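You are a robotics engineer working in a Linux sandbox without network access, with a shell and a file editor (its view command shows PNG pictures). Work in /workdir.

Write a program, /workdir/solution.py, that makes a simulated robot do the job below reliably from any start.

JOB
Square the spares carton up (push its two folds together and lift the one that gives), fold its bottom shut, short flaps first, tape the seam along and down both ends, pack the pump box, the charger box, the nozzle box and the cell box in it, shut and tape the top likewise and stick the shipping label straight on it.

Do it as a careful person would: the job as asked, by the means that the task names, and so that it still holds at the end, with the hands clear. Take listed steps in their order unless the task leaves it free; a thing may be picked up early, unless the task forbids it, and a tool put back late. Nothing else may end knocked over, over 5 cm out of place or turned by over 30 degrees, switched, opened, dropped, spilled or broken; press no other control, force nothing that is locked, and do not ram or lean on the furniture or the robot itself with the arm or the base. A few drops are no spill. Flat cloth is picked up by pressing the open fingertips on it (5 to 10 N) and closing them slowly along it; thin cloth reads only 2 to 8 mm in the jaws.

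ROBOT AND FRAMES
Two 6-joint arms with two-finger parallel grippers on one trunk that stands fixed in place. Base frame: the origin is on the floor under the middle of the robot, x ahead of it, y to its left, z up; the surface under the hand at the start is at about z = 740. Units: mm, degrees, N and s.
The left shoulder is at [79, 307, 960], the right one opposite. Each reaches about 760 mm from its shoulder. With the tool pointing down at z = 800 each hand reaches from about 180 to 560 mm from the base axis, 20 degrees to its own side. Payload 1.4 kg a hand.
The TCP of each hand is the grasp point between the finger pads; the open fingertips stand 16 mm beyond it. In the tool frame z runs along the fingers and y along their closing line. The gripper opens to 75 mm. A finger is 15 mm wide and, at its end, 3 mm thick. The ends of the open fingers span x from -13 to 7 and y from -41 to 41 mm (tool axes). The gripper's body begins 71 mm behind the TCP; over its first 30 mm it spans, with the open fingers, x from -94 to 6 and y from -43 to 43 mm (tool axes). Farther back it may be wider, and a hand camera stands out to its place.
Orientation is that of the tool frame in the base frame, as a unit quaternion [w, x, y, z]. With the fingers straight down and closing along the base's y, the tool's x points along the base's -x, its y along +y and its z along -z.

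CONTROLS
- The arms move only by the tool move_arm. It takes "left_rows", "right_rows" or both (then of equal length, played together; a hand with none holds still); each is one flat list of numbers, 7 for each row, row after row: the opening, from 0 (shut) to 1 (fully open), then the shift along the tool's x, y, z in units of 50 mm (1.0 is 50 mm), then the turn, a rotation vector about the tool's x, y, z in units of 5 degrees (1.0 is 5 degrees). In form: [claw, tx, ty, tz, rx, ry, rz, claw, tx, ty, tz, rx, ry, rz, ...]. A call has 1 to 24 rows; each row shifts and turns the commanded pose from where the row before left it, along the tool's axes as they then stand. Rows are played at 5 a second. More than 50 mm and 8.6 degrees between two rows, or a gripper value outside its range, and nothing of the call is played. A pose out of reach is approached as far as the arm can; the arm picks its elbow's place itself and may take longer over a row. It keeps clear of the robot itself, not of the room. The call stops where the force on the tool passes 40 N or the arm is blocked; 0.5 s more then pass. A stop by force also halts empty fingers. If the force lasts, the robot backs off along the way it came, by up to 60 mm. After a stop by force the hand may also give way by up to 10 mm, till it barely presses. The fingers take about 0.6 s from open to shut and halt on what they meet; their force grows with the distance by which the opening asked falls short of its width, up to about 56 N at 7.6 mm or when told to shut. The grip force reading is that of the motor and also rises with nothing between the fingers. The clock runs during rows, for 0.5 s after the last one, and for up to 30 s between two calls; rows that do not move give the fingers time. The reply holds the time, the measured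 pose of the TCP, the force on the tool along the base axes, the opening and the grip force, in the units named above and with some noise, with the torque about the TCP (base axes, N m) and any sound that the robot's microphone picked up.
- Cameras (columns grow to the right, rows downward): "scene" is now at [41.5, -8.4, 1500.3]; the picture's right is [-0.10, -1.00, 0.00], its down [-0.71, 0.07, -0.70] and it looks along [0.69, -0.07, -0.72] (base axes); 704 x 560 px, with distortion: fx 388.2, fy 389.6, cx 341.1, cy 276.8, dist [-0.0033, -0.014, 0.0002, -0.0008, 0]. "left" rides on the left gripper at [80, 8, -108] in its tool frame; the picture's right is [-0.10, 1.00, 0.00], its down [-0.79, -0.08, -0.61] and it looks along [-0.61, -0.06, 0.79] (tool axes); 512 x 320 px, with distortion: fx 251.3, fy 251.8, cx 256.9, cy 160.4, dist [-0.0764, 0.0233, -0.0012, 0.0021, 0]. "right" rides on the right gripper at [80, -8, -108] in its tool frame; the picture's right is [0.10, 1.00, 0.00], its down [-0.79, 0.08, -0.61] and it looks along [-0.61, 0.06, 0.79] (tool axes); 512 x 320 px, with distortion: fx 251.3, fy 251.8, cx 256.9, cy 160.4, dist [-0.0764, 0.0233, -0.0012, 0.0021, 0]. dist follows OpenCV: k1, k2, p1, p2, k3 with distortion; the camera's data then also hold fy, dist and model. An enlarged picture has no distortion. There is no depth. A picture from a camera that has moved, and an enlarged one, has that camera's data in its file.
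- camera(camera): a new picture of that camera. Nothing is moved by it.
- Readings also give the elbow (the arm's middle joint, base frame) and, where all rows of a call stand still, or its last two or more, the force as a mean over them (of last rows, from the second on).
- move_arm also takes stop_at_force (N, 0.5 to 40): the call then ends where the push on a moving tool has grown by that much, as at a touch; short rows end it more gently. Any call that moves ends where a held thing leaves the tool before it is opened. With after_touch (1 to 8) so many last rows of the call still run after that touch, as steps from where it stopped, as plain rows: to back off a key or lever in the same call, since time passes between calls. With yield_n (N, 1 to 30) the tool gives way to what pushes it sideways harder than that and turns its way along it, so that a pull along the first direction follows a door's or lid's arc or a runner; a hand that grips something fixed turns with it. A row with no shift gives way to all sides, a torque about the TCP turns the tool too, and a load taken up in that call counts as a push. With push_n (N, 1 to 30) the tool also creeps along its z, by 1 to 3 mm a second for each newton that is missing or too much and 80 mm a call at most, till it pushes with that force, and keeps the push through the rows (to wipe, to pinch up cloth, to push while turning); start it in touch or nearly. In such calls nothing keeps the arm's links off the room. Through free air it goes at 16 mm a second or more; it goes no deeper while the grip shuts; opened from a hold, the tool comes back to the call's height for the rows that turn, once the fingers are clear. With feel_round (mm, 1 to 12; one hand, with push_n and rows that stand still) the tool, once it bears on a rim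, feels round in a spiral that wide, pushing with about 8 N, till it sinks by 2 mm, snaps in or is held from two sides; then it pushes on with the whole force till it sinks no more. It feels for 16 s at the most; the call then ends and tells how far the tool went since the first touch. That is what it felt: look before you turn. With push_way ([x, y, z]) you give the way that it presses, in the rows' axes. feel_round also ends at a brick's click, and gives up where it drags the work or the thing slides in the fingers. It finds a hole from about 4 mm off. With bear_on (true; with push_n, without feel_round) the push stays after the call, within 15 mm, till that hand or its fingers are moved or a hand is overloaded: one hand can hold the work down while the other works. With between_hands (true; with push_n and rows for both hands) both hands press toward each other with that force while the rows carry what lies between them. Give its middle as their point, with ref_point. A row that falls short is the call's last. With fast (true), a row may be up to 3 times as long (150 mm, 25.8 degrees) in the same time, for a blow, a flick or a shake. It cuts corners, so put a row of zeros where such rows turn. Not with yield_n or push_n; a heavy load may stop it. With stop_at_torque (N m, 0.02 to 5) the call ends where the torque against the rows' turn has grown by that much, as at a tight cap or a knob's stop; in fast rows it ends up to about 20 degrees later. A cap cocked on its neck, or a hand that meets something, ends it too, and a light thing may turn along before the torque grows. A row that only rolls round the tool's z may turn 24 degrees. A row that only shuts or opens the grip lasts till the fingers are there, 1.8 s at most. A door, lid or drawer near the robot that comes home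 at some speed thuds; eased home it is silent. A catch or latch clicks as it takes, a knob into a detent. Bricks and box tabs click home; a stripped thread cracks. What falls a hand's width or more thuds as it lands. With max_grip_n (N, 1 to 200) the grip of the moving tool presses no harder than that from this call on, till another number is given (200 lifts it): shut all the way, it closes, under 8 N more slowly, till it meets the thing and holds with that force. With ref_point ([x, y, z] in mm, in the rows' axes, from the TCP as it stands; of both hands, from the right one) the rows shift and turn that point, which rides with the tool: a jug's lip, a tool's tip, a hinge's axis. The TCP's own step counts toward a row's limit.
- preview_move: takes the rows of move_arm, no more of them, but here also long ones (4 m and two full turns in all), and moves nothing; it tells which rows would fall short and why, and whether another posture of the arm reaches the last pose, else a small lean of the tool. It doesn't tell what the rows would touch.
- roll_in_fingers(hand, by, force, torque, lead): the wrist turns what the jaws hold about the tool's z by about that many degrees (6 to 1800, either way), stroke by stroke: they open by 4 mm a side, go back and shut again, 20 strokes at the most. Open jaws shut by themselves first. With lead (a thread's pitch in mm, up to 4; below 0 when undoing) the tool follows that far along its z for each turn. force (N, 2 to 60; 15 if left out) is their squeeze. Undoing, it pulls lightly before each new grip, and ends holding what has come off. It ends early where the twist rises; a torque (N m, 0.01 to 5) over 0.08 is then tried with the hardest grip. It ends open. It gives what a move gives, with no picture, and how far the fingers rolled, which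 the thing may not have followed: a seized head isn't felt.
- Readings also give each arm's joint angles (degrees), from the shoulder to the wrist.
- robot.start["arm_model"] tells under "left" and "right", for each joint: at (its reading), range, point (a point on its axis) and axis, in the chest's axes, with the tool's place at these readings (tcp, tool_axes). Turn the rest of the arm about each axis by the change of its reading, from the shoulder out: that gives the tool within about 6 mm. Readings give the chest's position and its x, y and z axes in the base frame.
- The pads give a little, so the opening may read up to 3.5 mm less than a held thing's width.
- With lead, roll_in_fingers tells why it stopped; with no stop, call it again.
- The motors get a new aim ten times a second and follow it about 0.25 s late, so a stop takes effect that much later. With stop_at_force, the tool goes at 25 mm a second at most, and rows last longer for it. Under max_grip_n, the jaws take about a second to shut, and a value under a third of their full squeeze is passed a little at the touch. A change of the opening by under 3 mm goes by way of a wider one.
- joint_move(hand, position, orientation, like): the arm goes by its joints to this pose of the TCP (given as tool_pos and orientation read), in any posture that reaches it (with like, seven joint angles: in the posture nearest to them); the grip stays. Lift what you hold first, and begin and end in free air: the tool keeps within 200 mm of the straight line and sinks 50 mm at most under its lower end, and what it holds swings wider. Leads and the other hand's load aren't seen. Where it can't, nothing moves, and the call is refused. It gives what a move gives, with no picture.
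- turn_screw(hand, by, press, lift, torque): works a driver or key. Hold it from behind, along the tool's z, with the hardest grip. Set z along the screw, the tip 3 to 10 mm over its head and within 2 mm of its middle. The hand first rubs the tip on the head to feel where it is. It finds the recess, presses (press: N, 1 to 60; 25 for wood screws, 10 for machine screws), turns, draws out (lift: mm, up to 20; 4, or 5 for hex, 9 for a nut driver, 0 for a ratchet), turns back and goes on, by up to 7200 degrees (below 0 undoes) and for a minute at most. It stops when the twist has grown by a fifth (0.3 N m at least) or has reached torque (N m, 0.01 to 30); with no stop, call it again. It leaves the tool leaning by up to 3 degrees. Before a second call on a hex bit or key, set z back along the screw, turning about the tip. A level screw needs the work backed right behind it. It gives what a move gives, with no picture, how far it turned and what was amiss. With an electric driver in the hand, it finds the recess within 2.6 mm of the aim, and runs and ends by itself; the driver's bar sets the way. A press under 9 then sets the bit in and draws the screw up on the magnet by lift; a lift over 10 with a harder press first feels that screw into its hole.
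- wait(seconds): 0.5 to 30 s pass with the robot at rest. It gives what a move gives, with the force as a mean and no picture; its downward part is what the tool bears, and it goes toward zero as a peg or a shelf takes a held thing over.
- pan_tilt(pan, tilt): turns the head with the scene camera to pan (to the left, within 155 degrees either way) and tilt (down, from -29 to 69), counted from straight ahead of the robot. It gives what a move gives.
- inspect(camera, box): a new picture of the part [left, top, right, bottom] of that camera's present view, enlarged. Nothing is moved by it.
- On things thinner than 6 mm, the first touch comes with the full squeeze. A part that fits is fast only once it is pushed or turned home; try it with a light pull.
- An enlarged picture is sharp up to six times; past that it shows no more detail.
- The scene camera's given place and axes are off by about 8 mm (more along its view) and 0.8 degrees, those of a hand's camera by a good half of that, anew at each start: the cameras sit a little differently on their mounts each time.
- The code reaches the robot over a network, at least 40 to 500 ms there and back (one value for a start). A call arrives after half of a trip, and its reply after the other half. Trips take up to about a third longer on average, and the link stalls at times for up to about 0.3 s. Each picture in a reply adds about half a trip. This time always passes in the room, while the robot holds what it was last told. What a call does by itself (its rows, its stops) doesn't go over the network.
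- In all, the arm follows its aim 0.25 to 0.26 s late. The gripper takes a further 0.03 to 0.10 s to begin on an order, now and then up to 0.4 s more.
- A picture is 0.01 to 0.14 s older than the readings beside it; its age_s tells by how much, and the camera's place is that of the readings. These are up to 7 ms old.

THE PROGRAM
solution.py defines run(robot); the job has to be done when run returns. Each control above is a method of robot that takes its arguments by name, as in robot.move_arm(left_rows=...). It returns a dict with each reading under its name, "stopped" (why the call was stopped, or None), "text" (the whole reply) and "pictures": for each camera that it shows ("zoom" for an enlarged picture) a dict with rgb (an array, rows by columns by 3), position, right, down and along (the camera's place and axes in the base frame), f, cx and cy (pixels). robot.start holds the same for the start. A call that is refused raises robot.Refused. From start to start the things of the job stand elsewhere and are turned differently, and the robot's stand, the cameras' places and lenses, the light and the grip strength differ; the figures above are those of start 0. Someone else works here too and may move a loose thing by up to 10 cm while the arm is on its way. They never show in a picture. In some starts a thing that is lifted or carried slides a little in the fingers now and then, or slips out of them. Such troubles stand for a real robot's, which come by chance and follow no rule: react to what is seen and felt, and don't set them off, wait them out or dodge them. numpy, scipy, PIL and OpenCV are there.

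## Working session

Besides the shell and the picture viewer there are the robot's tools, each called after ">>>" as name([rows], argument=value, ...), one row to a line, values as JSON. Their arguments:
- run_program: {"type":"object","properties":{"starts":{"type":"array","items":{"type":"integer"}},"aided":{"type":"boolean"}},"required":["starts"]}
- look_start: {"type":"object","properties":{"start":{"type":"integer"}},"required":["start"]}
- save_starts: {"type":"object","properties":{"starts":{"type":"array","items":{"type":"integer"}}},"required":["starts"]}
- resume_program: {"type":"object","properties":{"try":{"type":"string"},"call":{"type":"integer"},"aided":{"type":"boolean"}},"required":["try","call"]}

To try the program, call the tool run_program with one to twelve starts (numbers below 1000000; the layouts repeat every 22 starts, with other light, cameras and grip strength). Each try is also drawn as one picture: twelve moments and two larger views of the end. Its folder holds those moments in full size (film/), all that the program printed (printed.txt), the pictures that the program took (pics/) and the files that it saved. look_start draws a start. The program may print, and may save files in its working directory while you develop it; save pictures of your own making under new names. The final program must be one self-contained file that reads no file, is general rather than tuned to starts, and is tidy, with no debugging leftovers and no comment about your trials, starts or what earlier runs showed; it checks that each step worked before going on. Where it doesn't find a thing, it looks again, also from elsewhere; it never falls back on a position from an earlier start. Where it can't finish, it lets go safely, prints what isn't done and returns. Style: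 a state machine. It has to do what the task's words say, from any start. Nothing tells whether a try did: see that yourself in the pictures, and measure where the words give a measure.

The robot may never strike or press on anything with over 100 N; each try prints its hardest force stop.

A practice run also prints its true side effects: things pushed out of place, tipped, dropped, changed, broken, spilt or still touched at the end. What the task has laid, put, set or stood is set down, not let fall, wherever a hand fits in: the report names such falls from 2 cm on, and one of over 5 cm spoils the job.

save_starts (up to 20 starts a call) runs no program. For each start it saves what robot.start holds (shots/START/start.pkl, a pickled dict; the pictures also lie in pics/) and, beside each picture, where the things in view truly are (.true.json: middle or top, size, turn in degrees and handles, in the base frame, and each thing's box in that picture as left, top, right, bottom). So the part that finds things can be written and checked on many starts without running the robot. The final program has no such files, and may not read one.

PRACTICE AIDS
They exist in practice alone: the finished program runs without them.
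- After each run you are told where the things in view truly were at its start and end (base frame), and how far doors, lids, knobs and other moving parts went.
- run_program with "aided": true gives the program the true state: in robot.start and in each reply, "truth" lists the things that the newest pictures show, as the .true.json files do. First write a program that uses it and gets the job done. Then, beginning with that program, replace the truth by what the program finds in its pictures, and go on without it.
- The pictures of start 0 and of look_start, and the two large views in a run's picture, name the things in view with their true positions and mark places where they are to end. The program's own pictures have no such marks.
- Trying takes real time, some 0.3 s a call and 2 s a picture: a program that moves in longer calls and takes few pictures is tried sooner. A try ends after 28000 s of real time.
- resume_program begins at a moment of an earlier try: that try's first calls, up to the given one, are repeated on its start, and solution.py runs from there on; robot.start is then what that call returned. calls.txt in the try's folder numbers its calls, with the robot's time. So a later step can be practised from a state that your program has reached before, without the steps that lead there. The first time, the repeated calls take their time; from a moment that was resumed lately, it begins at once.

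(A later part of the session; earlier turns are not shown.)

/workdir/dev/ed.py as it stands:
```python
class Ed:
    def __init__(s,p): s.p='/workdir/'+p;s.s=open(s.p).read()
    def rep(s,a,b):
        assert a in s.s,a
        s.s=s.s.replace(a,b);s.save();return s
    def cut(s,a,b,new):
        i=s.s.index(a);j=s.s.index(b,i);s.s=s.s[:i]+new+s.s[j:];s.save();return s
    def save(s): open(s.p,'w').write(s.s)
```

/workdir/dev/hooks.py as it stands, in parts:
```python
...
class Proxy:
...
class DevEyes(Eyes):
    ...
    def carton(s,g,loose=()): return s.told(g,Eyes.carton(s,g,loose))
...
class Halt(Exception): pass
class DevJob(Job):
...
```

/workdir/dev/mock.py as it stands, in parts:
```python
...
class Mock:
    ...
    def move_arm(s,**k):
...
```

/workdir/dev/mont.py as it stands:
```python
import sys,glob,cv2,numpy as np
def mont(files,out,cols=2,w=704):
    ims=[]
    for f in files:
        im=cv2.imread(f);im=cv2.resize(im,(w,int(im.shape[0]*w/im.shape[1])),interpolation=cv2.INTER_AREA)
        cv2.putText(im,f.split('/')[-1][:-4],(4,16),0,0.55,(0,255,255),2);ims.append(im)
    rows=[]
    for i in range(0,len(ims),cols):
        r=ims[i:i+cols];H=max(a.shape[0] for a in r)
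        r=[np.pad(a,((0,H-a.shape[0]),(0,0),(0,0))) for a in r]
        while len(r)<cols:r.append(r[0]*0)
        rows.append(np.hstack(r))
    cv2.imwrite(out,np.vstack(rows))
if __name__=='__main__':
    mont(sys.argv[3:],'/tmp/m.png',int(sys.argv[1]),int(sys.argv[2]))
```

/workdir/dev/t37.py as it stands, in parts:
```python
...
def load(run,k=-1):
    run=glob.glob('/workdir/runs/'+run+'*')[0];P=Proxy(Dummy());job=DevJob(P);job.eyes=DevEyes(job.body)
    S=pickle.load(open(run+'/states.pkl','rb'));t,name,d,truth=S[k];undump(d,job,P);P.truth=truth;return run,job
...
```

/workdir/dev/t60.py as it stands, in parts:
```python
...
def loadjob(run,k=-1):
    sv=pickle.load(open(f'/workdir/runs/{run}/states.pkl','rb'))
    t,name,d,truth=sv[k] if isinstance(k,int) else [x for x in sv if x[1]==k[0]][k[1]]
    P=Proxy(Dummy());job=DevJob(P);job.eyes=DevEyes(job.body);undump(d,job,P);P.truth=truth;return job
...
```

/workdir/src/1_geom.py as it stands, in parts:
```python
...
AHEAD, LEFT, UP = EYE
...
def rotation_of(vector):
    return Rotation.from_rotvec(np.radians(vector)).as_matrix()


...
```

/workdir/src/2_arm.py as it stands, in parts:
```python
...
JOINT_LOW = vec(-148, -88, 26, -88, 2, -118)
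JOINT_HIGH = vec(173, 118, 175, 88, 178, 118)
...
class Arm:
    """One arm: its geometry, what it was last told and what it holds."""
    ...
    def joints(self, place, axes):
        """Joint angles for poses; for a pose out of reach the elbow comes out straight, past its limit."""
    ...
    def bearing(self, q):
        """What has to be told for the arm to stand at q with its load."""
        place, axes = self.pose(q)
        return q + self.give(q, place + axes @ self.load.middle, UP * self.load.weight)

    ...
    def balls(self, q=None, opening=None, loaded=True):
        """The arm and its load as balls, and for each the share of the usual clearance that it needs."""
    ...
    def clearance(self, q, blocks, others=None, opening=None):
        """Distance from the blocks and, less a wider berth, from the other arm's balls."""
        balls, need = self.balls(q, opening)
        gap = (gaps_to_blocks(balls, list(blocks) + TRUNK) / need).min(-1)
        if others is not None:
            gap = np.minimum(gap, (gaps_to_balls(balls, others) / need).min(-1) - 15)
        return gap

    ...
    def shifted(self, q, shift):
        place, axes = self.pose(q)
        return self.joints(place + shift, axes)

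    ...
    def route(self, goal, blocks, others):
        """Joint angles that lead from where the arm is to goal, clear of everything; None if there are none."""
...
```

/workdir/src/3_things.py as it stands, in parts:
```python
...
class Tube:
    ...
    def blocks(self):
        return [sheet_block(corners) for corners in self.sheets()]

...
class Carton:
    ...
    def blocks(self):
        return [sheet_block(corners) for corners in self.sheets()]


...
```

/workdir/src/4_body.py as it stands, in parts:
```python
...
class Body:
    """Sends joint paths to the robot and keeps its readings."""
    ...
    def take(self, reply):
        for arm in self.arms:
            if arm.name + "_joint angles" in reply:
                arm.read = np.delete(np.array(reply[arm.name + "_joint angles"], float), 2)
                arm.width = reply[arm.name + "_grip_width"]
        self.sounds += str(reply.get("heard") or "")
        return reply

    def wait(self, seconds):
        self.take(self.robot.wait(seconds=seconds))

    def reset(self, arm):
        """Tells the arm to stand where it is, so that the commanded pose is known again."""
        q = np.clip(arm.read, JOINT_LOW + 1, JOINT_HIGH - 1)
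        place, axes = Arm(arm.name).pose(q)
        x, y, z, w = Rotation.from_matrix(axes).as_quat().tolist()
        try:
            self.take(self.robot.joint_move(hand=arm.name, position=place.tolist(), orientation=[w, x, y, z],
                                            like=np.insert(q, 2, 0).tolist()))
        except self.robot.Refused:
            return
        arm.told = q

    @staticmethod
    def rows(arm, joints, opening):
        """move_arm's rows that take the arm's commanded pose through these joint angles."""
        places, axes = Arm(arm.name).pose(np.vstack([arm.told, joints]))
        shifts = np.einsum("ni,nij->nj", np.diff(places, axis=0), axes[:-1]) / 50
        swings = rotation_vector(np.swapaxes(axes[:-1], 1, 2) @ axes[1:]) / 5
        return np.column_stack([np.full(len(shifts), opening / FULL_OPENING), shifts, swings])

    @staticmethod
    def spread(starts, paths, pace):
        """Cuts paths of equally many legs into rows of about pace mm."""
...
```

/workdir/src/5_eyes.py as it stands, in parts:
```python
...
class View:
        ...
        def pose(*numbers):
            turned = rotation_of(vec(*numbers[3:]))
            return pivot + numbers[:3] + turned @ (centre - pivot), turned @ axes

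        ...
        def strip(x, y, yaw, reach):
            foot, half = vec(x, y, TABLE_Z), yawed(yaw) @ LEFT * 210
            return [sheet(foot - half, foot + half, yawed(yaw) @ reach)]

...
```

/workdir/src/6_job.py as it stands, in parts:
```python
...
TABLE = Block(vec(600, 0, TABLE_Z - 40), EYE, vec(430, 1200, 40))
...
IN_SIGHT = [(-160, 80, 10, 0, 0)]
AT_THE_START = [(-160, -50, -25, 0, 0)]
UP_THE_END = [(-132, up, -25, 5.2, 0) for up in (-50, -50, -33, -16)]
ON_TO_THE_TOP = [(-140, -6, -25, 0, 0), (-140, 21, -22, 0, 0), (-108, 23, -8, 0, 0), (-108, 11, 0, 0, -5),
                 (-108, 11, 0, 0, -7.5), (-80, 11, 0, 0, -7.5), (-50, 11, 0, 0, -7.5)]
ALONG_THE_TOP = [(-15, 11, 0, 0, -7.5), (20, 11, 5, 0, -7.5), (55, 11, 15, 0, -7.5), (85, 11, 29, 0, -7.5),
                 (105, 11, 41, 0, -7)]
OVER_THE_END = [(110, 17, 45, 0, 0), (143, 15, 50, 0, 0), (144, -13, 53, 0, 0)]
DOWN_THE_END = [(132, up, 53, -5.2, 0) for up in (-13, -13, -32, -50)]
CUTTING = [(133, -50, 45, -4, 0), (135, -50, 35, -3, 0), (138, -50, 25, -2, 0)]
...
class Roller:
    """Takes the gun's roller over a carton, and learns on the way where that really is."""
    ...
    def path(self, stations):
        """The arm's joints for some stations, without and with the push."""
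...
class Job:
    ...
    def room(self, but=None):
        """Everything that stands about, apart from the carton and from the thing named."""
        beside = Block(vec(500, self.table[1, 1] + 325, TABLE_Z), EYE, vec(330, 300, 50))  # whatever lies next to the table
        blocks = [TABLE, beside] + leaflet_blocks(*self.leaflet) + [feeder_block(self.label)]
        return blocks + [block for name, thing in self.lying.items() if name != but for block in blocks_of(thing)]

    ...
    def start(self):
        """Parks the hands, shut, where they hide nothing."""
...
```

```bash
cd /workdir; export OMP_NUM_THREADS=1 OPENBLAS_NUM_THREADS=1; cat > dev/t76.py <<'E'
exec(open('/workdir/dev/t60.py').read().split("\nif __name__=='__main__':\n    job")[0])
import glob,builtins,re
print=builtins.print
for run in ('095_start19','095_start16','095_start18'):
    job=loadjob(run,('tape',0));R=job.right;print(run,R.offsets,R.base,job.carton.centre,job.carton.yaw)
    st=IN_SIGHT+AT_THE_START+UP_THE_END[-1:]+ON_TO_THE_TOP[-1:]+ALONG_THE_TOP[-1:]+OVER_THE_END[-1:]+DOWN_THE_END[-1:]+CUTTING[-1:]
    f,p=Roller(job.body,job.carton).path(st)
    for s,a,b in zip(st,f,R.bearing(f)+p-f): print(s,a,b,R.clearance(a,[TABLE]))
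E
python3 dev/t76.py; python3 - <<'E'
import pickle
s=pickle.load(open('/workdir/shots/19/start.pkl','rb'))
print([j['range'] for j in s['arm_model']['right']['joints']] if 'joints' in s['arm_model']['right'] else s['arm_model']['right'])
print(s['right_joint angles'],s['right_tool_pos'],s['right_orientation'])
E
ls -v runs/095_start19/pics/*.png | sed 's/.*\///' | tail -60 | tr '\n' ' '
```

```text
095_start19 [-0.2  0.6  0.4 10.2 -1.2 -0.9] [  82.9 -303.7  957. ] [ 381.2 -199.1  876.8] 33.208115548065074
(-160, 80, 10, 0, 0) [-19.7 -10.4  88.9  22.9  43.1 -26.8] [-19.7 -11.7  87.4  17.6  42.1 -27.8] 217.68472290039062
(-160, -50, -25, 0, 0) [-33.5  19.7  91.2   8.2  22.6 -11.8] [-33.5  18.3  90.1   6.5  19.9 -10.8] 126.25
(-132, -16, -25, 5.2, 0) [-31.9  12.9  92.9  10.8  23.9  -9. ] [-30.8  11.8  92.8  16.6  16.1  -2.1] 160.25
(-50, 11, 0, 0, -7.5) [-10.6 -24.9 116.2   8.   49.1 -13.3] [-10.6 -24.5 116.8   9.3  50.1 -15.1] 187.25
(105, 11, 41, 0, -7) [ 82.5 -20.7 124.5  -3.6 148.5 -23. ] [ 82.5 -20.5 124.8  -3.9 147.3 -20.3] 88.14767456054688
(144, -13, 53, 0, 0) [ 92.4  -2.3 122.9 -15.5 160.4 -28.4] [ 92.4  -3.2 122.  -16.1 162.8 -31.4] 37.67460632324219
(132, -50, 53, -5.2, 0) [ 91.3  -1.3 131.3 -26.3 159.4 -29.8] [ 90.2  -1.9 131.5 -21.2 166.8 -37.7] 45.61992645263672
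(138, -50, 25, -2, 0) [ 76.1 -27.1 134.3  -8.1 138.6  -9.7] [ 75.7 -27.9 133.4  -9.1 142.5 -14.1] 116.41978454589844
095_start16 [ 0.6  1.4  0.6 -2.2  1.   2.3] [  53.6 -301.9  960.1] [ 423.5 -171.3  876.8] 37.0844500440828
(-160, 80, 10, 0, 0) [-11.9   5.9  75.1  31.7  45.3 -27.7] [-11.9   4.3  73.6  26.2  44.5 -28.7] 246.45712280273438
(-160, -50, -25, 0, 0) [-25.   35.3  71.1  19.   25.1  -7.7] [-25.   33.6  70.   16.7  22.7  -6.7] 126.25
(-132, -16, -25, 5.2, 0) [-23.3  28.6  74.3  20.6  26.5  -5.6] [-21.9  27.2  74.   25.4  18.8   1.3] 160.25
(-50, 11, 0, 0, -7.5) [ -4.6  -7.3 105.1  13.7  49.6 -15.1] [ -4.6  -6.7 105.8  15.1  50.6 -16.9] 187.25
(105, 11, 41, 0, -7) [ 67.7 -16.2 123.   -0.1 128.9 -32.8] [ 67.7 -15.8 123.5   0.7 127.9 -30.1] 107.38261413574219
(144, -13, 53, 0, 0) [ 80.8  -1.3 124.  -14.3 143.9 -40.5] [ 80.8  -2.4 122.9 -16.4 145.6 -43.5] 51.60289764404297
(132, -50, 53, -5.2, 0) [ 79.4   0.7 131.5 -24.4 142.6 -41.3] [ 78.   -0.1 131.3 -22.1 149.5 -49.2] 58.86933898925781
(138, -50, 25, -2, 0) [ 60.7 -19.5 131.3  -4.5 118.3 -18.7] [ 60.1 -20.6 130.1  -7.7 121.8 -23.1] 126.25
095_start18 [-0.1  0.5  0.5  1.   1.1 -1. ] [  61.7 -300.   960.1] [ 395.1 -151.2  876.8] 39.50059786895268
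(-160, 80, 10, 0, 0) [ -9.3  -1.3  82.2  28.3  44.6 -24.5] [ -9.3  -2.8  80.7  22.9  43.8 -25.5] 232.08187866210938
(-160, -50, -25, 0, 0) [-23.1  27.9  81.8  13.   23.6  -5.3] [-23.1  26.3  80.7  10.8  21.2  -4.3] 126.25
(-132, -16, -25, 5.2, 0) [-21.4  21.3  84.2  15.3  25.1  -3.1] [-20.1  19.9  83.9  20.3  17.3   3.8] 160.25
(-50, 11, 0, 0, -7.5) [ -1.  -14.5 110.5  11.8  49.9 -11.7] [ -1.  -13.9 111.2  13.2  50.8 -13.6] 187.25
(105, 11, 41, 0, -7) [ 78.3 -16.8 123.7  -1.8 136.2 -28.3] [ 78.3 -16.5 124.2  -1.5 135.2 -25.7] 86.16951751708984
(144, -13, 53, 0, 0) [ 89.9  -0.2 123.6 -16.1 149.9 -36.1] [ 89.9  -1.2 122.6 -17.6 151.7 -39.1] 25.718231201171875
(132, -50, 53, -5.2, 0) [ 88.6   1.6 131.3 -26.4 148.6 -37. ] [ 87.2   0.8 131.3 -23.1 155.6 -44.9] 33.2813720703125
(138, -50, 25, -2, 0) [ 71.5 -21.3 132.6  -5.9 125.9 -14.2] [ 70.9 -22.3 131.5  -8.3 129.4 -18.6] 113.64015197753906
{'at': [15.29, 11.78, 0.0, 96.65, 70.82, 89.59, 15.38], 'range': [[-148.0, 173.0], [-88.0, 118.0], [0.0, 0.0], [2.0, 175.0], [-88.0, 88.0], [2.0, 178.0], [-118.0, 118.0]], 'point': [[60.0, -300.0, -40.9], [79.3, -294.7, 0.0], [79.3, -294.7, 0.0], [131.3, -280.5, 258.4], [373.8, -214.2, 237.9], [412.8, -203.6, 164.5], [375.1, -213.6, 128.6]], 'axis': [[0.0, 0.0, 1.0], [-0.2637, 0.9646, 0.0], [0.0, 0.0, 0.0], [-0.2637, 0.9646, 0.0], [-0.2637, 0.9646, 0.0], [-0.9645, -0.2636, -0.0132], [0.0109, 0.0103, -0.9999]], 'slides': [False, False, False, False, False, False, False], 'tcp': [332.6, -212.2, -2.8], 'tool_axes': [[-0.9999, 0.0016, -0.0109], [0.0015, 0.9999, 0.0103], [0.0109, 0.0103, -0.9999]]}
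[15.3, 11.8, 0.0, 96.6, 70.8, 89.6, 15.4] [332.7, -212.5, 957.1] [0.005, 0.001, 1.0, 0.005]
391_zoom.png 394_zoom.png 411_zoom.png 412_zoom.png 414_zoom.png 429_zoom.png 430_zoom.png 431_zoom.png 432_zoom.png 435_zoom.png 437_zoom.png 449_zoom.png 450_zoom.png 453_zoom.png 455_zoom.png 474_zoom.png 475_zoom.png 476_zoom.png 477_zoom.png 480_zoom.png 486_zoom.png 491_zoom.png 492_zoom.png 494_zoom.png 500_zoom.png 501_zoom.png 507_zoom.png 510_zoom.png 515_zoom.png 527_zoom.png 529_zoom.png 534_zoom.png 535_zoom.png 536_zoom.png 537_zoom.png 538_zoom.png 539_zoom.png 540_zoom.png 542_zoom.png 548_zoom.png 549_zoom.png 557_zoom.png 563_zoom.png 565_zoom.png 570_zoom.png 571_zoom.png 572_zoom.png 573_zoom.png 574_zoom.png 575_zoom.png 576_zoom.png 578_zoom.png 588_zoom.png 589_zoom.png 590_zoom.png 596_zoom.png 597_zoom.png 603_zoom.png 604_zoom.png 607_zoom.png 
```

```bash
cd /workdir; python3 dev/mont.py 2 700 runs/095_start19/pics/{450,453,455}_zoom.png runs/095_start19/film/10_977s.png && echo ok
```

```text
ok
```

View /tmp/m.png

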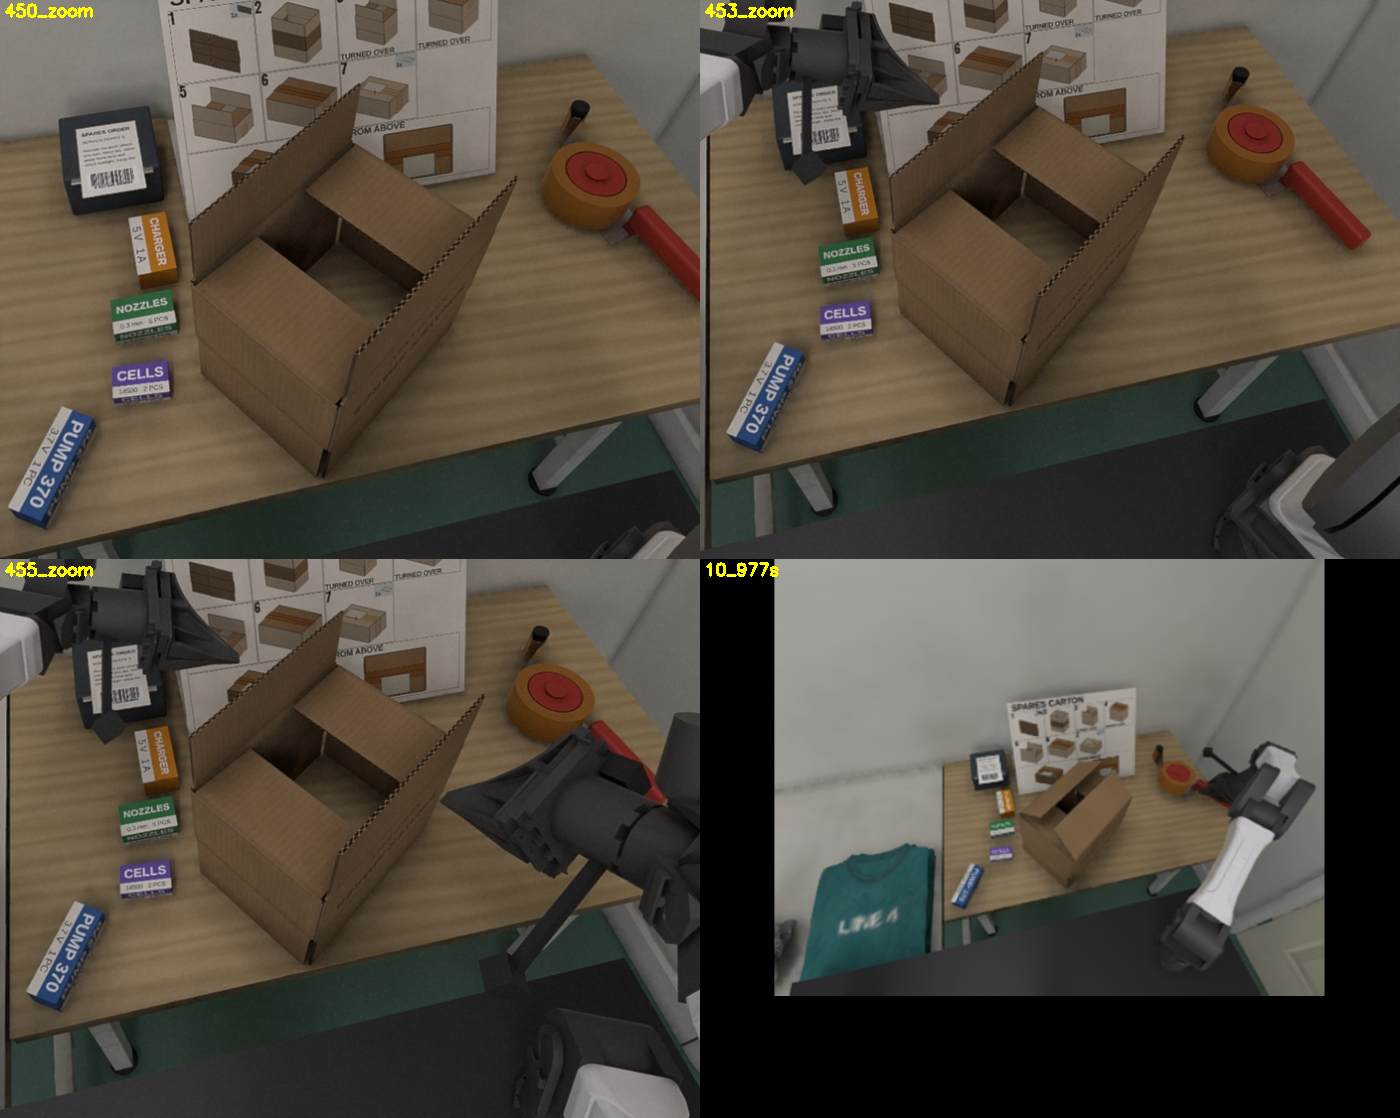

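```bash
cd /workdir; sed -n 120,200p dev/hooks.py; cat > dev/exp_joints.py <<'E'

_mv=Proxy.__getattr__
def _ga(s,k):
    f=_mv(s,k)
    if k!='move_arm': return f
    def g(**kw):
        r=f(**kw)
        if 'right_rows' in kw:
            R=BODY[0].right;p,A=Arm('right').pose(R.told);rows=np.reshape(kw['right_rows'],(-1,7));n=len(rows)
            if r.get('stopped') and 'row' in r['stopped']: n=int(r['stopped'].split('row')[1].split()[0].strip(':,'))
            for x in rows[:n]: p=p+A@x[1:4]*50;A=A@rotation_of(x[4:]*5)
            q=np.delete(np.array(r['right_joint angles']),2);t=Arm('right').joints(p,A)
            print('    J',r['t'],n,len(rows),t,q-t,R.bearing(q)-q,r['right_contact_force'],r['right_wrist_torque'])
            if r.get('stopped'): print(r['text'][:600])
        return r
    return g
Proxy.__getattr__=_ga
BODY=[]
_bi=Body.__init__
def _init(s,r): _bi(s,r);BODY[:]=[s]
Body.__init__=_init
E
python3 dev/build.py at=095_start19:tape:0 UNTIL=put_gun_down x=exp_joints.py
```

```text
    def calibrate(s):
        m=Eyes.calibrate(s);print(' cal %d'%m,s.mount,*(['%s %s %s'%(a.base-Arm(a.name).base,rotation_vector(a.tilt)[:2],a.offsets) for a in s.body.arms] if s.sightings[-1][-1] else []));return m
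class Halt(Exception): pass
class DevJob(Job):
    def come_clear(s):
        s.troubles=getattr(s,'troubles',0)+1
        if s.troubles>RECOVER: raise Halt()
        Job.come_clear(s)
    def note(s,what,plans):
        print('  plan',what,' '.join('%s %.2f (%d,%d)-(%d,%d)'%(a.name[0],p.cost,*[v for R in(a.pose(p.free[0])[1],a.pose(p.free[-1])[1]) for v in(heading(R[:,2]),-math.degrees(math.asin(R[2,2]*.99999)))]) for a,p in plans.items()))
    def trace(s,*w):
        if w[0]=='gun':
            A=s.right;o,G=TAPING_GRIP.thing_pose(*A.pose());c,R=w[1].thing_pose(*A.pose());t=s.eyes.tr('red tape gun');ax=s.carton.axes
            print('  gun seen-model roller',(c+R@ROLLER-o-G@ROLLER)@ax,'rot',rotation_vector(R@G.T)@ax,'true-seen',t and (t['centre']-c)@ax)
            return
        if w[0]=='pop' and (VERBOSE is True or 'pop' in VERBOSE):
            print('   ',*['%.1f'%x if isinstance(x,float) else x for x in w],*['%s tip%s F%s lag %.0f/%.0f/%.0f'%(a.name[0],a.tip(),a.push(a.tip()),np.linalg.norm(a.pose(a.told)[0]-a.pose()[0]),np.linalg.norm(rotation_vector(a.pose(a.told)[1].T@a.pose()[1])),np.abs(a.told-a.read).max()) for a in s.body.arms],brief(s.body.robot));return
        if w[0] in('grip','set','load') and w[1]!='gun' and (VERBOSE is True or w[0] in VERBOSE):
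            A=[a for a in s.body.arms if np.abs(a.told-PARKED).max()>8][-1];t=s.body.robot.truth.get(w[1]+' box');p,R=A.pose()
            if t: print('   ',*w,'tcp',p,'box-in-tool',(vec(*t['centre'])-p)@R,'dyaw %.1f'%wrap(t['yaw']-heading(R[:,0]),180),'tilt',t.get('tilt'),'F',A.push(p),'' if t['at']==s.body.robot.t else 'old')
            return
        if VERBOSE is True or w[0] in VERBOSE: print('   ',*['%.1f'%x if isinstance(x,float) else x for x in w],*['%s%s'%(a.name[0],a.push(a.tip())) for a in s.body.arms if np.abs(a.told-PARKED).max()>8],brief(s.body.robot))
def roll_trace(s,st):
    A=s.arm;o,G=s.grip.thing_pose(*A.pose());ro=o+G@ROLLER;c=s.carton;r=lambda v:' '.join('%.0f'%x for x in v)
    print('    roll',r(st),'|',r((ro-c.top)@c.axes),'| F',A.push(ro)@c.axes,'sh',r(s.shift),'| ao',r(s.aim_off),s.body.robot.last.get('heard') or '',brief(s.body.robot)[:26])
Roller.trace=roll_trace
def patch(job):
    if CALFROM:
        d=pickle.load(open(CALFROM,'rb'));job.eyes.sightings=[(getattr(job.body,s[0]),*s[1:]) for s in d];job.eyes.calibrate()
    if job.eyes.table_top is None: job.eyes.table_top=job.table
    job.eyes.head=None;job.eyes.turn_head(HEAD)
def run(robot):
    P=Proxy(robot);job=DevJob(P)
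    job.eyes=DevEyes(job.body)
    state=job.start;saves=[]
    if RESUME:
        saves=[x for x in pickle.load(open(f'/workdir/runs/{RESUME}/states.pkl','rb')) if x[0]<=P.t+0.05]
        t,name,d,truth=saves.pop();undump(d,job,P);P.truth=truth|P.truth;state=getattr(job,STATE or name);job.body.take(robot.start);patch(job);print('resume',t,P.t,name)
    n=0;count={}
    try:
        while state and state.__name__!=UNTIL:
            saves.append((P.t,state.__name__,dump(job,set()),dict(P.truth)));pickle.dump(saves,open('states.pkl','wb'))
            count[state.__name__]=count.get(state.__name__,0)+1
            if count[state.__name__]>MAXREP+8*(state.__name__=='pack'): print('too many '+state.__name__);break
            print('==',state.__name__,int(P.t),end=' ' if VERBOSE==() else '\n')
            state=job.step(state)
    except Halt: print('HALT')
    except Exception: import traceback;print('CRASH',1);builtins.print(traceback.format_exc()[-600:])
    saves.append((P.t,state.__name__ if state else 'end',dump(job,set()),dict(P.truth)));pickle.dump(saves,open('states.pkl','wb'))
resume 095_start19 call 445 917.3 917.3
```

>>> resume_program(try="095_start19", call=445, aided=true)

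```text
start 19: the program ran to its end; ended at 941 s after 11 calls; force stops 0; side effects: sp gun is still touched; picture: runs/097_start19/film.png
truly, at the start (base frame, mm): spares carton middle [425.0, -200.0, 742.0], turned -90.0 degrees; pump box middle [318.0, 107.0, 757.0], turned 148.0 degrees; spares carton inside top [380.0, -200.0, 828.0], turned -90.0 degrees; charger box middle [556.0, -24.0, 757.0], turned -179.0 degrees; nozzle box middle [468.0, -1.0, 754.0], turned -90.0 degrees; cell box middle [390.0, 12.0, 751.0], turned -95.0 degrees; shipping label middle [665.0, 10.0, 815.0], turned -90.0 degrees; spares carton front bottom flap middle [331.0, -200.0, 742.0], turned to 0.0 degrees (shut 90.0, open 0.0); spares carton left bottom flap middle [335.0, -165.0, 749.0], turned to 0.0 degrees (shut 90.0, open 0.0); spares carton left wall middle [425.0, -165.0, 749.0], turned to 2.0 degrees (shut 90.0, open 0.0); spares carton back bottom flap middle [331.0, -370.0, 752.0], turned to 0.0 degrees (shut 90.0, open 0.0); spares carton back wall middle [425.0, -370.0, 752.0], turned to 178.0 degrees (shut 90.0, open 0.0); spares carton left top flap middle [515.0, -165.0, 749.0], turned to 0.0 degrees (shut 90.0, open 0.0); spares carton front top flap middle [519.0, -200.0, 742.0], turned to 0.0 degrees (shut 90.0, open 0.0); spares carton back top flap middle [519.0, -370.0, 752.0], turned to 0.0 degrees (shut 90.0, open 0.0); folded teal t-shirt middle [307.0, 346.0, 769.0], turned -89.0 degrees
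truly, at the end (base frame, mm): spares carton middle [327.0, -249.0, 876.0], turned -56.0 degrees; pump box middle [318.0, 107.0, 757.0], turned 148.0 degrees; spares carton inside top [399.0, -200.0, 921.0], turned -56.0 degrees; charger box middle [556.0, -24.0, 757.0], turned -179.0 degrees; nozzle box middle [468.0, -1.0, 754.0], turned -90.0 degrees; cell box middle [390.0, 12.0, 751.0], turned -95.0 degrees; shipping label middle [665.0, 10.0, 815.0], turned -90.0 degrees; red tape gun middle [464.0, -352.0, 1159.0], turned -53.0 degrees; spares carton front bottom flap middle [355.0, -230.0, 954.0], turned to 52.0 degrees (shut 90.0, open 0.0); spares carton right bottom flap middle [443.0, -265.0, 922.0], turned to 91.9 degrees (shut 90.0, open 0.0); spares carton back bottom flap middle [442.0, -170.0, 953.0], turned to 52.6 degrees (shut 90.0, open 0.0); spares carton left bottom flap middle [355.0, -135.0, 919.0], turned to 96.2 degrees (shut 90.0, open 0.0); spares carton back wall middle [471.0, -151.0, 876.0], turned to 89.9 degrees (shut 90.0, open 0.0); folded teal t-shirt middle [307.0, 346.0, 769.0], turned -89.0 degrees; folded teal t-shirt middle [315.0, 337.0, 749.0], turned -91.0 degrees; spares carton left wall middle [331.0, -99.0, 876.0], turned to 90.1 degrees (shut 90.0, open 0.0)
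truly, parts that move: spares carton front bottom flap turns from 90 (shut) to 0 (open) degrees: 0 at the start, 0 to 89.3 on the way, 52 at the end; spares carton left bottom flap turns from 90 (shut) to 0 (open) degrees: 0 at the start, 0 to 160.3 on the way, 96.2 at the end; spares carton left wall turns from 90 (shut) to 0 (open) degrees: 2 at the start, 2 to 135 on the way, 90.1 at the end; spares carton back bottom flap turns from 90 (shut) to 0 (open) degrees: 0 at the start, 0 to 90.4 on the way, 52.6 at the end; spares carton back wall turns from 90 (shut) to 0 (open) degrees: 178 at the start, 45 to 178 on the way, 89.9 at the end; spares carton left top flap turns from 90 (shut) to 0 (open) degrees: 0 at the start, 0 to 0 on the way, -0 at the end; spares carton front top flap turns from 90 (shut) to 0 (open) degrees: 0 at the start, -2.3 to 1.2 on the way, 0.1 at the end; spares carton back top flap turns from 90 (shut) to 0 (open) degrees: 0 at the start, 0 to 4.5 on the way, 2.1 at the end
932 t: 932.0
left_tool_pos: [152.2, 643.9, 1013.0]
left_orientation: [0.42
934 t: 934.0
left_tool_pos: [152.2, 643.9, 1013.0]
left_orientation: [0.42
934 tape: stopped in row 3 (right hand): the arm was blocked; the commande
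937 t: 937.9
left_tool_pos: [152.2, 643.9, 1013.0]
left_orientation: [0.42
940 t: 940.4
left_tool_pos: [152.2, 643.9, 1013.0]
left_orientation: [0.42
940 the right arm did not come clear: stopped in row 6 (right hand): the a
```

```bash
cd /workdir; cat runs/097_start19/log.txt | cut -c1-260 | head -50; ls runs/097_start19/pics runs/097_start19/film
```

```text
resume 917.3 919.9 tape
== tape 919   see carton [ 381.1 -199.3] yaw 33.4 l 93 r 90 f 52 n 51 err [-18   1  -1  -3  -2  -1  -1]
    J 929.3 24 24 [-28.9  -0.1  85.7  21.4  47.8 -13.1] [-0.5  1.7  1.   3.4  0.7  0.1] [ 0.  -1.3 -1.3 -3.7 -1.4  0.2] [0.7, 0.2, -4.5] [0.01, 0.0, -0.11]
  !! stop 932.0 stopped in row 7 (right hand): the arm was blocked; the commanded pose is n [0.6, -1.5, -0.9] [0.0, 0.0, -2.2]
    J 932.0 7 7 [-19.8 -11.5  87.3  17.7  41.9 -27.9] [0.1 2.6 2.2 9.3 1.8 1.9] [ 0.  -1.3 -1.4 -4.7 -1.2 -0.7] [0.0, 0.0, -2.2] [0.02, -0.08, 0.0]
t: 932.0
left_tool_pos: [152.2, 643.9, 1013.0]
left_orientation: [0.426, -0.514, 0.67, 0.324]
left_contact_force: [0.6, -1.5, -0.9]
left_mean force: [0.36, -0.02, 0.28]
left_wrist_torque: [-0.02, 0.0, 0.0]
left_grip_width: 0.0
left_grasp_force: 39.3
left_joint angles: [-75.2, -24.9, 0.0, 138.8, 1.3, 89.7, 0.1]
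left_elbow: [36.9, 212.0, 1199.2]
right_tool_pos: [465.4, -331.7, 1220.8]
right_orientation: [0.623, -0.273, 0.728, 0.082]
right_contact_force: [0.0, 0.0, -2.2]
right_mean force: [1.79, -0.9, -2.26]
right_wrist_torque: [0.02, -0.08, 0.0]
right_grip_width: 21.6
right_grasp_force: 50.9
rig
  !! stop 934.0 stopped in row 3 (right hand): the arm was blocked; the commanded pose is n [0.4, -0.1, -0.1] [0.7, 0.0, -2.0]
    J 934.0 3 3 [-19.8 -11.5  87.3  17.7  41.9 -27.9] [-0.   1.   2.3  4.8  0.5  1.8] [ 0.  -1.3 -1.4 -5.2 -1.  -1. ] [0.7, 0.0, -2.0] [0.05, 0.02, 0.02]
t: 934.0
left_tool_pos: [152.2, 643.9, 1013.0]
left_orientation: [0.426, -0.514, 0.67, 0.324]
left_contact_force: [0.4, -0.1, -0.1]
left_wrist_torque: [0.01, 0.0, 0.0]
left_grip_width: 0.0
left_grasp_force: 39.6
left_joint angles: [-75.2, -24.9, 0.0, 138.8, 1.3, 89.7, 0.1]
left_elbow: [36.9, 212.0, 1199.2]
right_tool_pos: [463.7, -328.4, 1245.4]
right_orientation: [0.654, -0.293, 0.694, 0.063]
right_contact_force: [0.7, 0.0, -2.0]
right_wrist_torque: [0.05, 0.02, 0.02]
right_grip_width: 21.6
right_grasp_force: 51.3
right_joint angles: [-19.8, -10.5, 0.0, 89.6, 22.5, 42.4, -26.1]
right_elbow: [
tape: stopped in row 3 (right hand): the arm was blocked; the commanded pose is now the measured one
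  !! stop 937.9 stopped in row 8 (right hand): the arm was blocked; the commanded pose is n [-0.4, 0.1, -0.1] [0.3, -0.7, -3.1]
    J 937.9 8 8 [-23.3 -17.   89.2  21.7  42.1 -26.5] [ 0.2  2.4  1.9 10.   1.5  1.4] [ 0.  -1.1 -1.3 -4.6 -1.2 -0.6] [0.3, -0.7, -3.1] [-0.01, -0.09, 0.01]
t: 937.9
left_tool_pos: [152.2, 643.9, 1013.0]
left_orientation: [0.426, -0.514, 0.67, 0.324]
left_contact_force: [-0.4, 0.1, -0.1]
left_mean force: [0.33, -0.22, -0.05]
runs/097_start19/film:
00_0s.png
01_37s.png
02_76s.png
03_118s.png
04_169s.png
05_238s.png
06_294s.png
07_410s.png
08_566s.png
09_710s.png
10_835s.png
11_941s.png

runs/097_start19/pics:
503_scene.json
503_scene.png
504_zoom.json
504_zoom.png
505_zoom.json
505_zoom.png
```

```bash
cd /workdir; grep -c "!! stop" runs/09[25]_start*/log.txt | tr '\n' ' '; grep -h "!! stop" runs/08[058]_start*/log.txt runs/09[25]_start*/log.txt | sed 's/.*!! stop [0-9.]* //; s/row [0-9]*/row/; s/\[.*//' | sort | uniq -c | sort -rn | head; python3 - <<'E'
import sys;sys.path.insert(0,'dev')
from ed import Ed
e=Ed('src/4_body.py')
e.cut('''    def reset(self, arm):''','''    @staticmethod
    def rows(''','''    def reset(self, arm):
        """Tells the arm to stand where it is, so that the commanded pose is known again."""
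        arm.told = np.clip(arm.bearing(arm.read), JOINT_LOW + 1, JOINT_HIGH - 1)
        place, axes = Arm(arm.name).pose(arm.told)
        x, y, z, w = Rotation.from_matrix(axes).as_quat().tolist()
        try:
            reply = self.take(self.robot.joint_move(hand=arm.name, position=place.tolist(), orientation=[w, x, y, z],
                                                    like=np.insert(arm.told, 2, 0).tolist()))
        except self.robot.Refused:
            return
        if reply["stopped"]:
            arm.told = arm.bearing(arm.read)

''')
E
cat > dev/exp_block.py <<'E'

def tape_exp(s):
    R,body=s.right,s.body;carton=s.carton
    def mv(name,q,pace,settle):
        rows=body.spread({R:R.told},{R:np.reshape(q,(-1,6))},pace)[R];rows=np.vstack([rows]+[rows[-1]]*settle)
        while len(rows):
            r=body.take(body.robot.move_arm(right_rows=body.rows(R,rows[:24],0).ravel().tolist()));R.told=rows[:24][-1];n=len(rows[:24]);rows=rows[24:]
            print('   X',name,n,settle,R.read-R.told,(r['stopped'] or '')[:20])
            if r['stopped']:
                body.reset(R);print('    reset',R.read-R.told,body.robot.last['stopped']);return
    q=Roller(body,carton).path(IN_SIGHT)[0][0]
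    way=R.route(q,s.room()+carton.blocks(),s.left.balls()[0]);mv('go',R.bearing(way),25,0);body.wait(1);print(R.read-R.told,body.robot.last['stopped'])
    for settle in (0,1,2,3):
        for d in (10,-10):
            mv('side%d'%d,R.bearing(R.shifted(q,LEFT*d)),8,settle)
        for d in (15,-15):
            mv('up%d'%d,R.bearing(R.shifted(q,UP*d)),8,settle)
    for j4 in (25,35,45,55):
        qq=q.copy();qq[3]=j4;qq[1]-=(j4-23)/2;mv('j4',R.bearing(qq),12,4)
    raise Halt()
tape_exp.__name__='tape'
DevJob.tape=tape_exp
E
python3 dev/build.py at=095_start19:tape:0 UNTIL=put_gun_down x=exp_block.py
```

```text
runs/092_start10/log.txt:3 runs/092_start11/log.txt:5 runs/092_start14/log.txt:1 runs/092_start17/log.txt:35 runs/092_start21/log.txt:14 runs/092_start4/log.txt:4 runs/092_start5/log.txt:5 runs/092_start7/log.txt:4 runs/092_start8/log.txt:1 runs/092_start9/log.txt:6 runs/095_start1/log.txt:0 runs/095_start16/log.txt:7 runs/095_start18/log.txt:3 runs/095_start19/log.txt:20 runs/095_start20/log.txt:1 runs/095_start4/log.txt:9 runs/095_start5/log.txt:7 runs/095_start8/log.txt:0 runs/095_start9/log.txt:19     118 stopped in row (right hand): the held thing left the tool; the commanded  
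     44 stopped in row (left hand): the held thing left the tool; the commanded p 
     10 stopped in row (left hand): the force on the tool passed its limit at 40  
      9 stopped in row (right hand): the arm was blocked (hand on something outsi 
      9 stopped in row (right hand): the arm was blocked (hand on something outs 
      8 stopped in row (left hand): the arm was blocked (hand on something outsi 
      5 stopped in row (right hand): the arm was blocked; the commanded pose is n 
      4 stopped in row (right hand): the force on the tool passed its limit at 40 
      4 stopped in row (right hand): the force on the tool passed its limit at 4 
      3 stopped in row (left hand): the force on the tool passed its limit at 42  
resume 095_start19 call 445 917.3 917.3
```

>>> resume_program(try="095_start19", call=445, aided=true)

```text
start 19: the program ran to its end; ended at 1001 s after 44 calls; force stops 0; side effects: sp gun is still touched; picture: runs/098_start19/film.png
truly, at the start (base frame, mm): spares carton middle [425.0, -200.0, 742.0], turned -90.0 degrees; pump box middle [318.0, 107.0, 757.0], turned 148.0 degrees; spares carton inside top [380.0, -200.0, 828.0], turned -90.0 degrees; charger box middle [556.0, -24.0, 757.0], turned -179.0 degrees; nozzle box middle [468.0, -1.0, 754.0], turned -90.0 degrees; cell box middle [390.0, 12.0, 751.0], turned -95.0 degrees; shipping label middle [665.0, 10.0, 815.0], turned -90.0 degrees; spares carton front bottom flap middle [331.0, -200.0, 742.0], turned to 0.0 degrees (shut 90.0, open 0.0); spares carton left bottom flap middle [335.0, -165.0, 749.0], turned to 0.0 degrees (shut 90.0, open 0.0); spares carton left wall middle [425.0, -165.0, 749.0], turned to 2.0 degrees (shut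 90.0, open 0.0); spares carton back bottom flap middle [331.0, -370.0, 752.0], turned to 0.0 degrees (shut 90.0, open 0.0); spares carton back wall middle [425.0, -370.0, 752.0], turned to 178.0 degrees (shut 90.0, open 0.0); spares carton left top flap middle [515.0, -165.0, 749.0], turned to 0.0 degrees (shut 90.0, open 0.0); spares carton front top flap middle [519.0, -200.0, 742.0], turned to 0.0 degrees (shut 90.0, open 0.0); spares carton back top flap middle [519.0, -370.0, 752.0], turned to 0.0 degrees (shut 90.0, open 0.0); folded teal t-shirt middle [307.0, 346.0, 769.0], turned -89.0 degrees
truly, at the end (base frame, mm): spares carton middle [325.0, -247.0, 876.0], turned -56.0 degrees; pump box middle [318.0, 107.0, 757.0], turned 148.0 degrees; charger box middle [556.0, -24.0, 757.0], turned -179.0 degrees; nozzle box middle [468.0, -1.0, 754.0], turned -90.0 degrees; cell box middle [390.0, 12.0, 751.0], turned -95.0 degrees; shipping label middle [665.0, 10.0, 815.0], turned -90.0 degrees; red tape gun middle [350.0, -293.0, 1147.0], turned -155.0 degrees; spares carton front bottom flap middle [353.0, -228.0, 954.0], turned to 52.0 degrees (shut 90.0, open 0.0); spares carton back bottom flap middle [442.0, -171.0, 953.0], turned to 52.5 degrees (shut 90.0, open 0.0); spares carton right bottom flap middle [443.0, -264.0, 922.0], turned to 91.9 degrees (shut 90.0, open 0.0); spares carton left bottom flap middle [353.0, -134.0, 919.0], turned to 96.2 degrees (shut 90.0, open 0.0); spares carton back wall middle [470.0, -151.0, 876.0], turned to 90.9 degrees (shut 90.0, open 0.0); spares carton left wall middle [329.0, -98.0, 876.0], turned to 89.1 degrees (shut 90.0, open 0.0); folded teal t-shirt middle [307.0, 346.0, 769.0], turned -89.0 degrees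; folded teal t-shirt middle [315.0, 337.0, 749.0], turned -91.0 degrees; spares carton front top flap middle [325.0, -247.0, 783.0], turned to 0.1 degrees (shut 90.0, open 0.0)
truly, parts that move: spares carton front bottom flap turns from 90 (shut) to 0 (open) degrees: 0 at the start, 0 to 52 on the way, 52 at the end; spares carton left bottom flap turns from 90 (shut) to 0 (open) degrees: 0 at the start, 0 to 96.2 on the way, 96.2 at the end; spares carton left wall turns from 90 (shut) to 0 (open) degrees: 2 at the start, 2 to 90.1 on the way, 89.1 at the end; spares carton back bottom flap turns from 90 (shut) to 0 (open) degrees: 0 at the start, 0 to 52.6 on the way, 52.5 at the end; spares carton back wall turns from 90 (shut) to 0 (open) degrees: 178 at the start, 89.9 to 178 on the way, 90.9 at the end; spares carton left top flap turns from 90 (shut) to 0 (open) degrees: 0 at the start, 0 to 0 on the way, 0 at the end; spares carton front top flap turns from 90 (shut) to 0 (open) degrees: 0 at the start, 0 to 0.1 on the way, 0.1 at the end; spares carton back top flap turns from 90 (shut) to 0 (open) degrees: 0 at the start, 0 to 0 on the way, 0 at the end
1001 HALT
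```

```bash
cd /workdir; cat runs/098_start19/log.txt | cut -c1-160 | head -70
```

```text
resume 917.3 919.9 tape
== tape 919    X go 24 0 [-0.2  1.2  1.6  3.   1.2  0.2] 
  !! stop 929.1 stopped in row 5 (right hand): the arm was blocked; the commanded pose is n [-0.3, 0.0, -0.1] [-0.2, -0.3, -3.5]
   X go 5 0 [-0.1  2.7  2.5  9.1  1.6  2. ] stopped in row 5 (ri
    reset [0.1 1.3 1.3 4.5 1.2 1. ] None
[0.  1.3 1.2 4.6 0.9 0.6] None
  !! stop 934.3 stopped in row 5 (right hand): the arm was blocked; the commanded pose is n [0.0, -0.3, -0.2] [1.3, 0.2, -2.1]
   X side10 5 0 [0.  2.6 2.5 9.5 1.5 1.8] stopped in row 5 (ri
    reset [0.1 1.3 1.3 4.8 1.  0.7] None
  !! stop 937.6 stopped in row 5 (right hand): the arm was blocked; the commanded pose is n [0.0, 1.0, -0.4] [0.9, 0.4, -2.6]
   X side-10 5 0 [0.6 2.2 2.9 9.3 2.5 2. ] stopped in row 5 (ri
    reset [0.1 1.4 1.3 4.6 1.2 0.6] None
   X up15 7 0 [-0.1  1.4  1.6  4.9  1.   1. ] 
  !! stop 942.8 stopped in row 4 (right hand): the arm was blocked; the commanded pose is n [0.9, -0.8, -0.1] [0.1, 0.3, -2.1]
   X up-15 4 0 [-0.1  2.5  2.2 10.3  1.7  1.7] stopped in row 4 (ri
    reset [0.1 1.2 1.3 4.4 1.2 1. ] None
  !! stop 946.8 stopped in row 8 (right hand): the arm was blocked; the commanded pose is n [0.3, -0.2, 0.7] [1.0, -0.2, -3.9]
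   X side10 8 1 [-0.2  2.3  2.9  9.2  1.4  1.8] stopped in row 8 (ri
    reset [0.  1.2 1.4 4.2 1.  0.7] None
  !! stop 950.3 stopped in row 6 (right hand): the arm was blocked; the commanded pose is n [-0.4, -0.1, 0.3] [0.0, 0.3, -2.8]
   X side-10 6 1 [0.3 2.1 2.9 9.2 2.2 2. ] stopped in row 6 (ri
    reset [0.  1.3 1.3 4.5 1.3 0.6] None
   X up15 7 1 [-0.3  1.5  1.1  5.   0.5  1. ] 
  !! stop 955.7 stopped in row 5 (right hand): the arm was blocked; the commanded pose is n [0.5, -0.5, -1.1] [0.5, -1.3, -2.3]
   X up-15 5 1 [-0.3  2.7  2.  10.2  1.2  1.7] stopped in row 5 (ri
    reset [0.  1.2 1.3 4.3 1.1 0.9] None
  !! stop 959.8 stopped in row 9 (right hand): the arm was blocked; the commanded pose is n [-0.4, 0.6, -0.3] [-0.1, -0.9, -2.1]
   X side10 9 2 [-0.2  2.4  2.7  9.4  1.2  1.7] stopped in row 9 (ri
    reset [0.  1.2 1.6 4.2 1.  0.8] None
  !! stop 963.7 stopped in row 7 (right hand): the arm was blocked; the commanded pose is n [0.4, 0.3, -0.2] [0.3, 0.5, -2.2]
   X side-10 7 2 [0.3 2.1 2.8 9.2 2.2 1.6] stopped in row 7 (ri
    reset [0.  1.3 1.3 4.6 1.1 0.7] None
  !! stop 967.6 stopped in row 8 (right hand): the arm was blocked; the commanded pose is n [0.3, -0.3, -0.1] [0.7, -0.2, -2.0]
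   X up15 8 2 [-0.2  2.4  2.2  9.8  1.3  1.7] stopped in row 8 (ri
    reset [0.  1.3 1.3 4.3 1.2 0.9] None
  !! stop 970.9 stopped in row 5 (right hand): the arm was blocked; the commanded pose is n [-0.3, 1.0, 0.4] [-1.2, -0.5, -2.1]
   X up-15 5 2 [0.1 2.4 2.5 9.6 1.9 1.7] stopped in row 5 (ri
    reset [0.  1.3 1.3 4.7 0.7 0.7] None
  !! stop 975.1 stopped in row 10 (right hand): the arm was blocked; the commanded pose is  [0.0, 0.0, 0.4] [0.6, -0.4, -3.0]
   X side10 10 3 [-0.2  2.6  2.5  9.6  1.3  1.8] stopped in row 10 (r
    reset [-0.2  1.3  1.2  4.7  0.9  0.7] None
  !! stop 979.1 stopped in row 8 (right hand): the arm was blocked; the commanded pose is n [1.2, 0.4, 0.6] [0.0, 0.4, -2.8]
   X side-10 8 3 [0.3 2.3 2.4 9.4 2.1 1.7] stopped in row 8 (ri
    reset [-0.1  1.4  1.2  4.7  1.2  0.7] None
  !! stop 983.2 stopped in row 9 (right hand): the arm was blocked; the commanded pose is n [0.5, 0.7, 0.6] [0.1, -0.7, -3.4]
   X up15 9 3 [-0.1  2.3  2.9  9.3  1.6  1.7] stopped in row 9 (ri
    reset [0.  1.3 1.3 4.7 0.7 0.7] None
  !! stop 986.9 stopped in row 7 (right hand): the arm was blocked; the commanded pose is n [-0.5, 0.1, -0.1] [-0.2, 0.1, -3.2]
   X up-15 7 3 [-0.1  2.6  2.1  9.8  1.4  1.8] stopped in row 7 (ri
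    reset [0.  1.2 1.2 4.6 0.7 0.7] None
  !! stop 990.8 stopped in row 8 (right hand): the arm was blocked; the commanded pose is n [-0.7, -0.7, -0.5] [-0.1, -0.1, -3.8]
   X j4 8 4 [0.  2.5 2.7 8.9 1.7 2. ] stopped in row 8 (ri
    reset [0.1 1.1 1.5 4.1 1.2 0.8] None
  !! stop 994.9 stopped in row 9 (right hand): the arm was blocked; the commanded pose is n [-0.5, -0.5, -0.4] [-0.1, -0.3, -2.9]
   X j4 9 4 [0.1 2.5 1.9 8.5 1.9 1.1] stopped in row 9 (ri
    reset [-0.2  1.2  1.2  4.1  0.9  0.5] None
   X j4 8 4 [0.1 1.1 1.  4.1 1.2 0.7] 
   X j4 9 4 [0.  0.6 1.3 3.1 1.2 0.7] 
HALT
```

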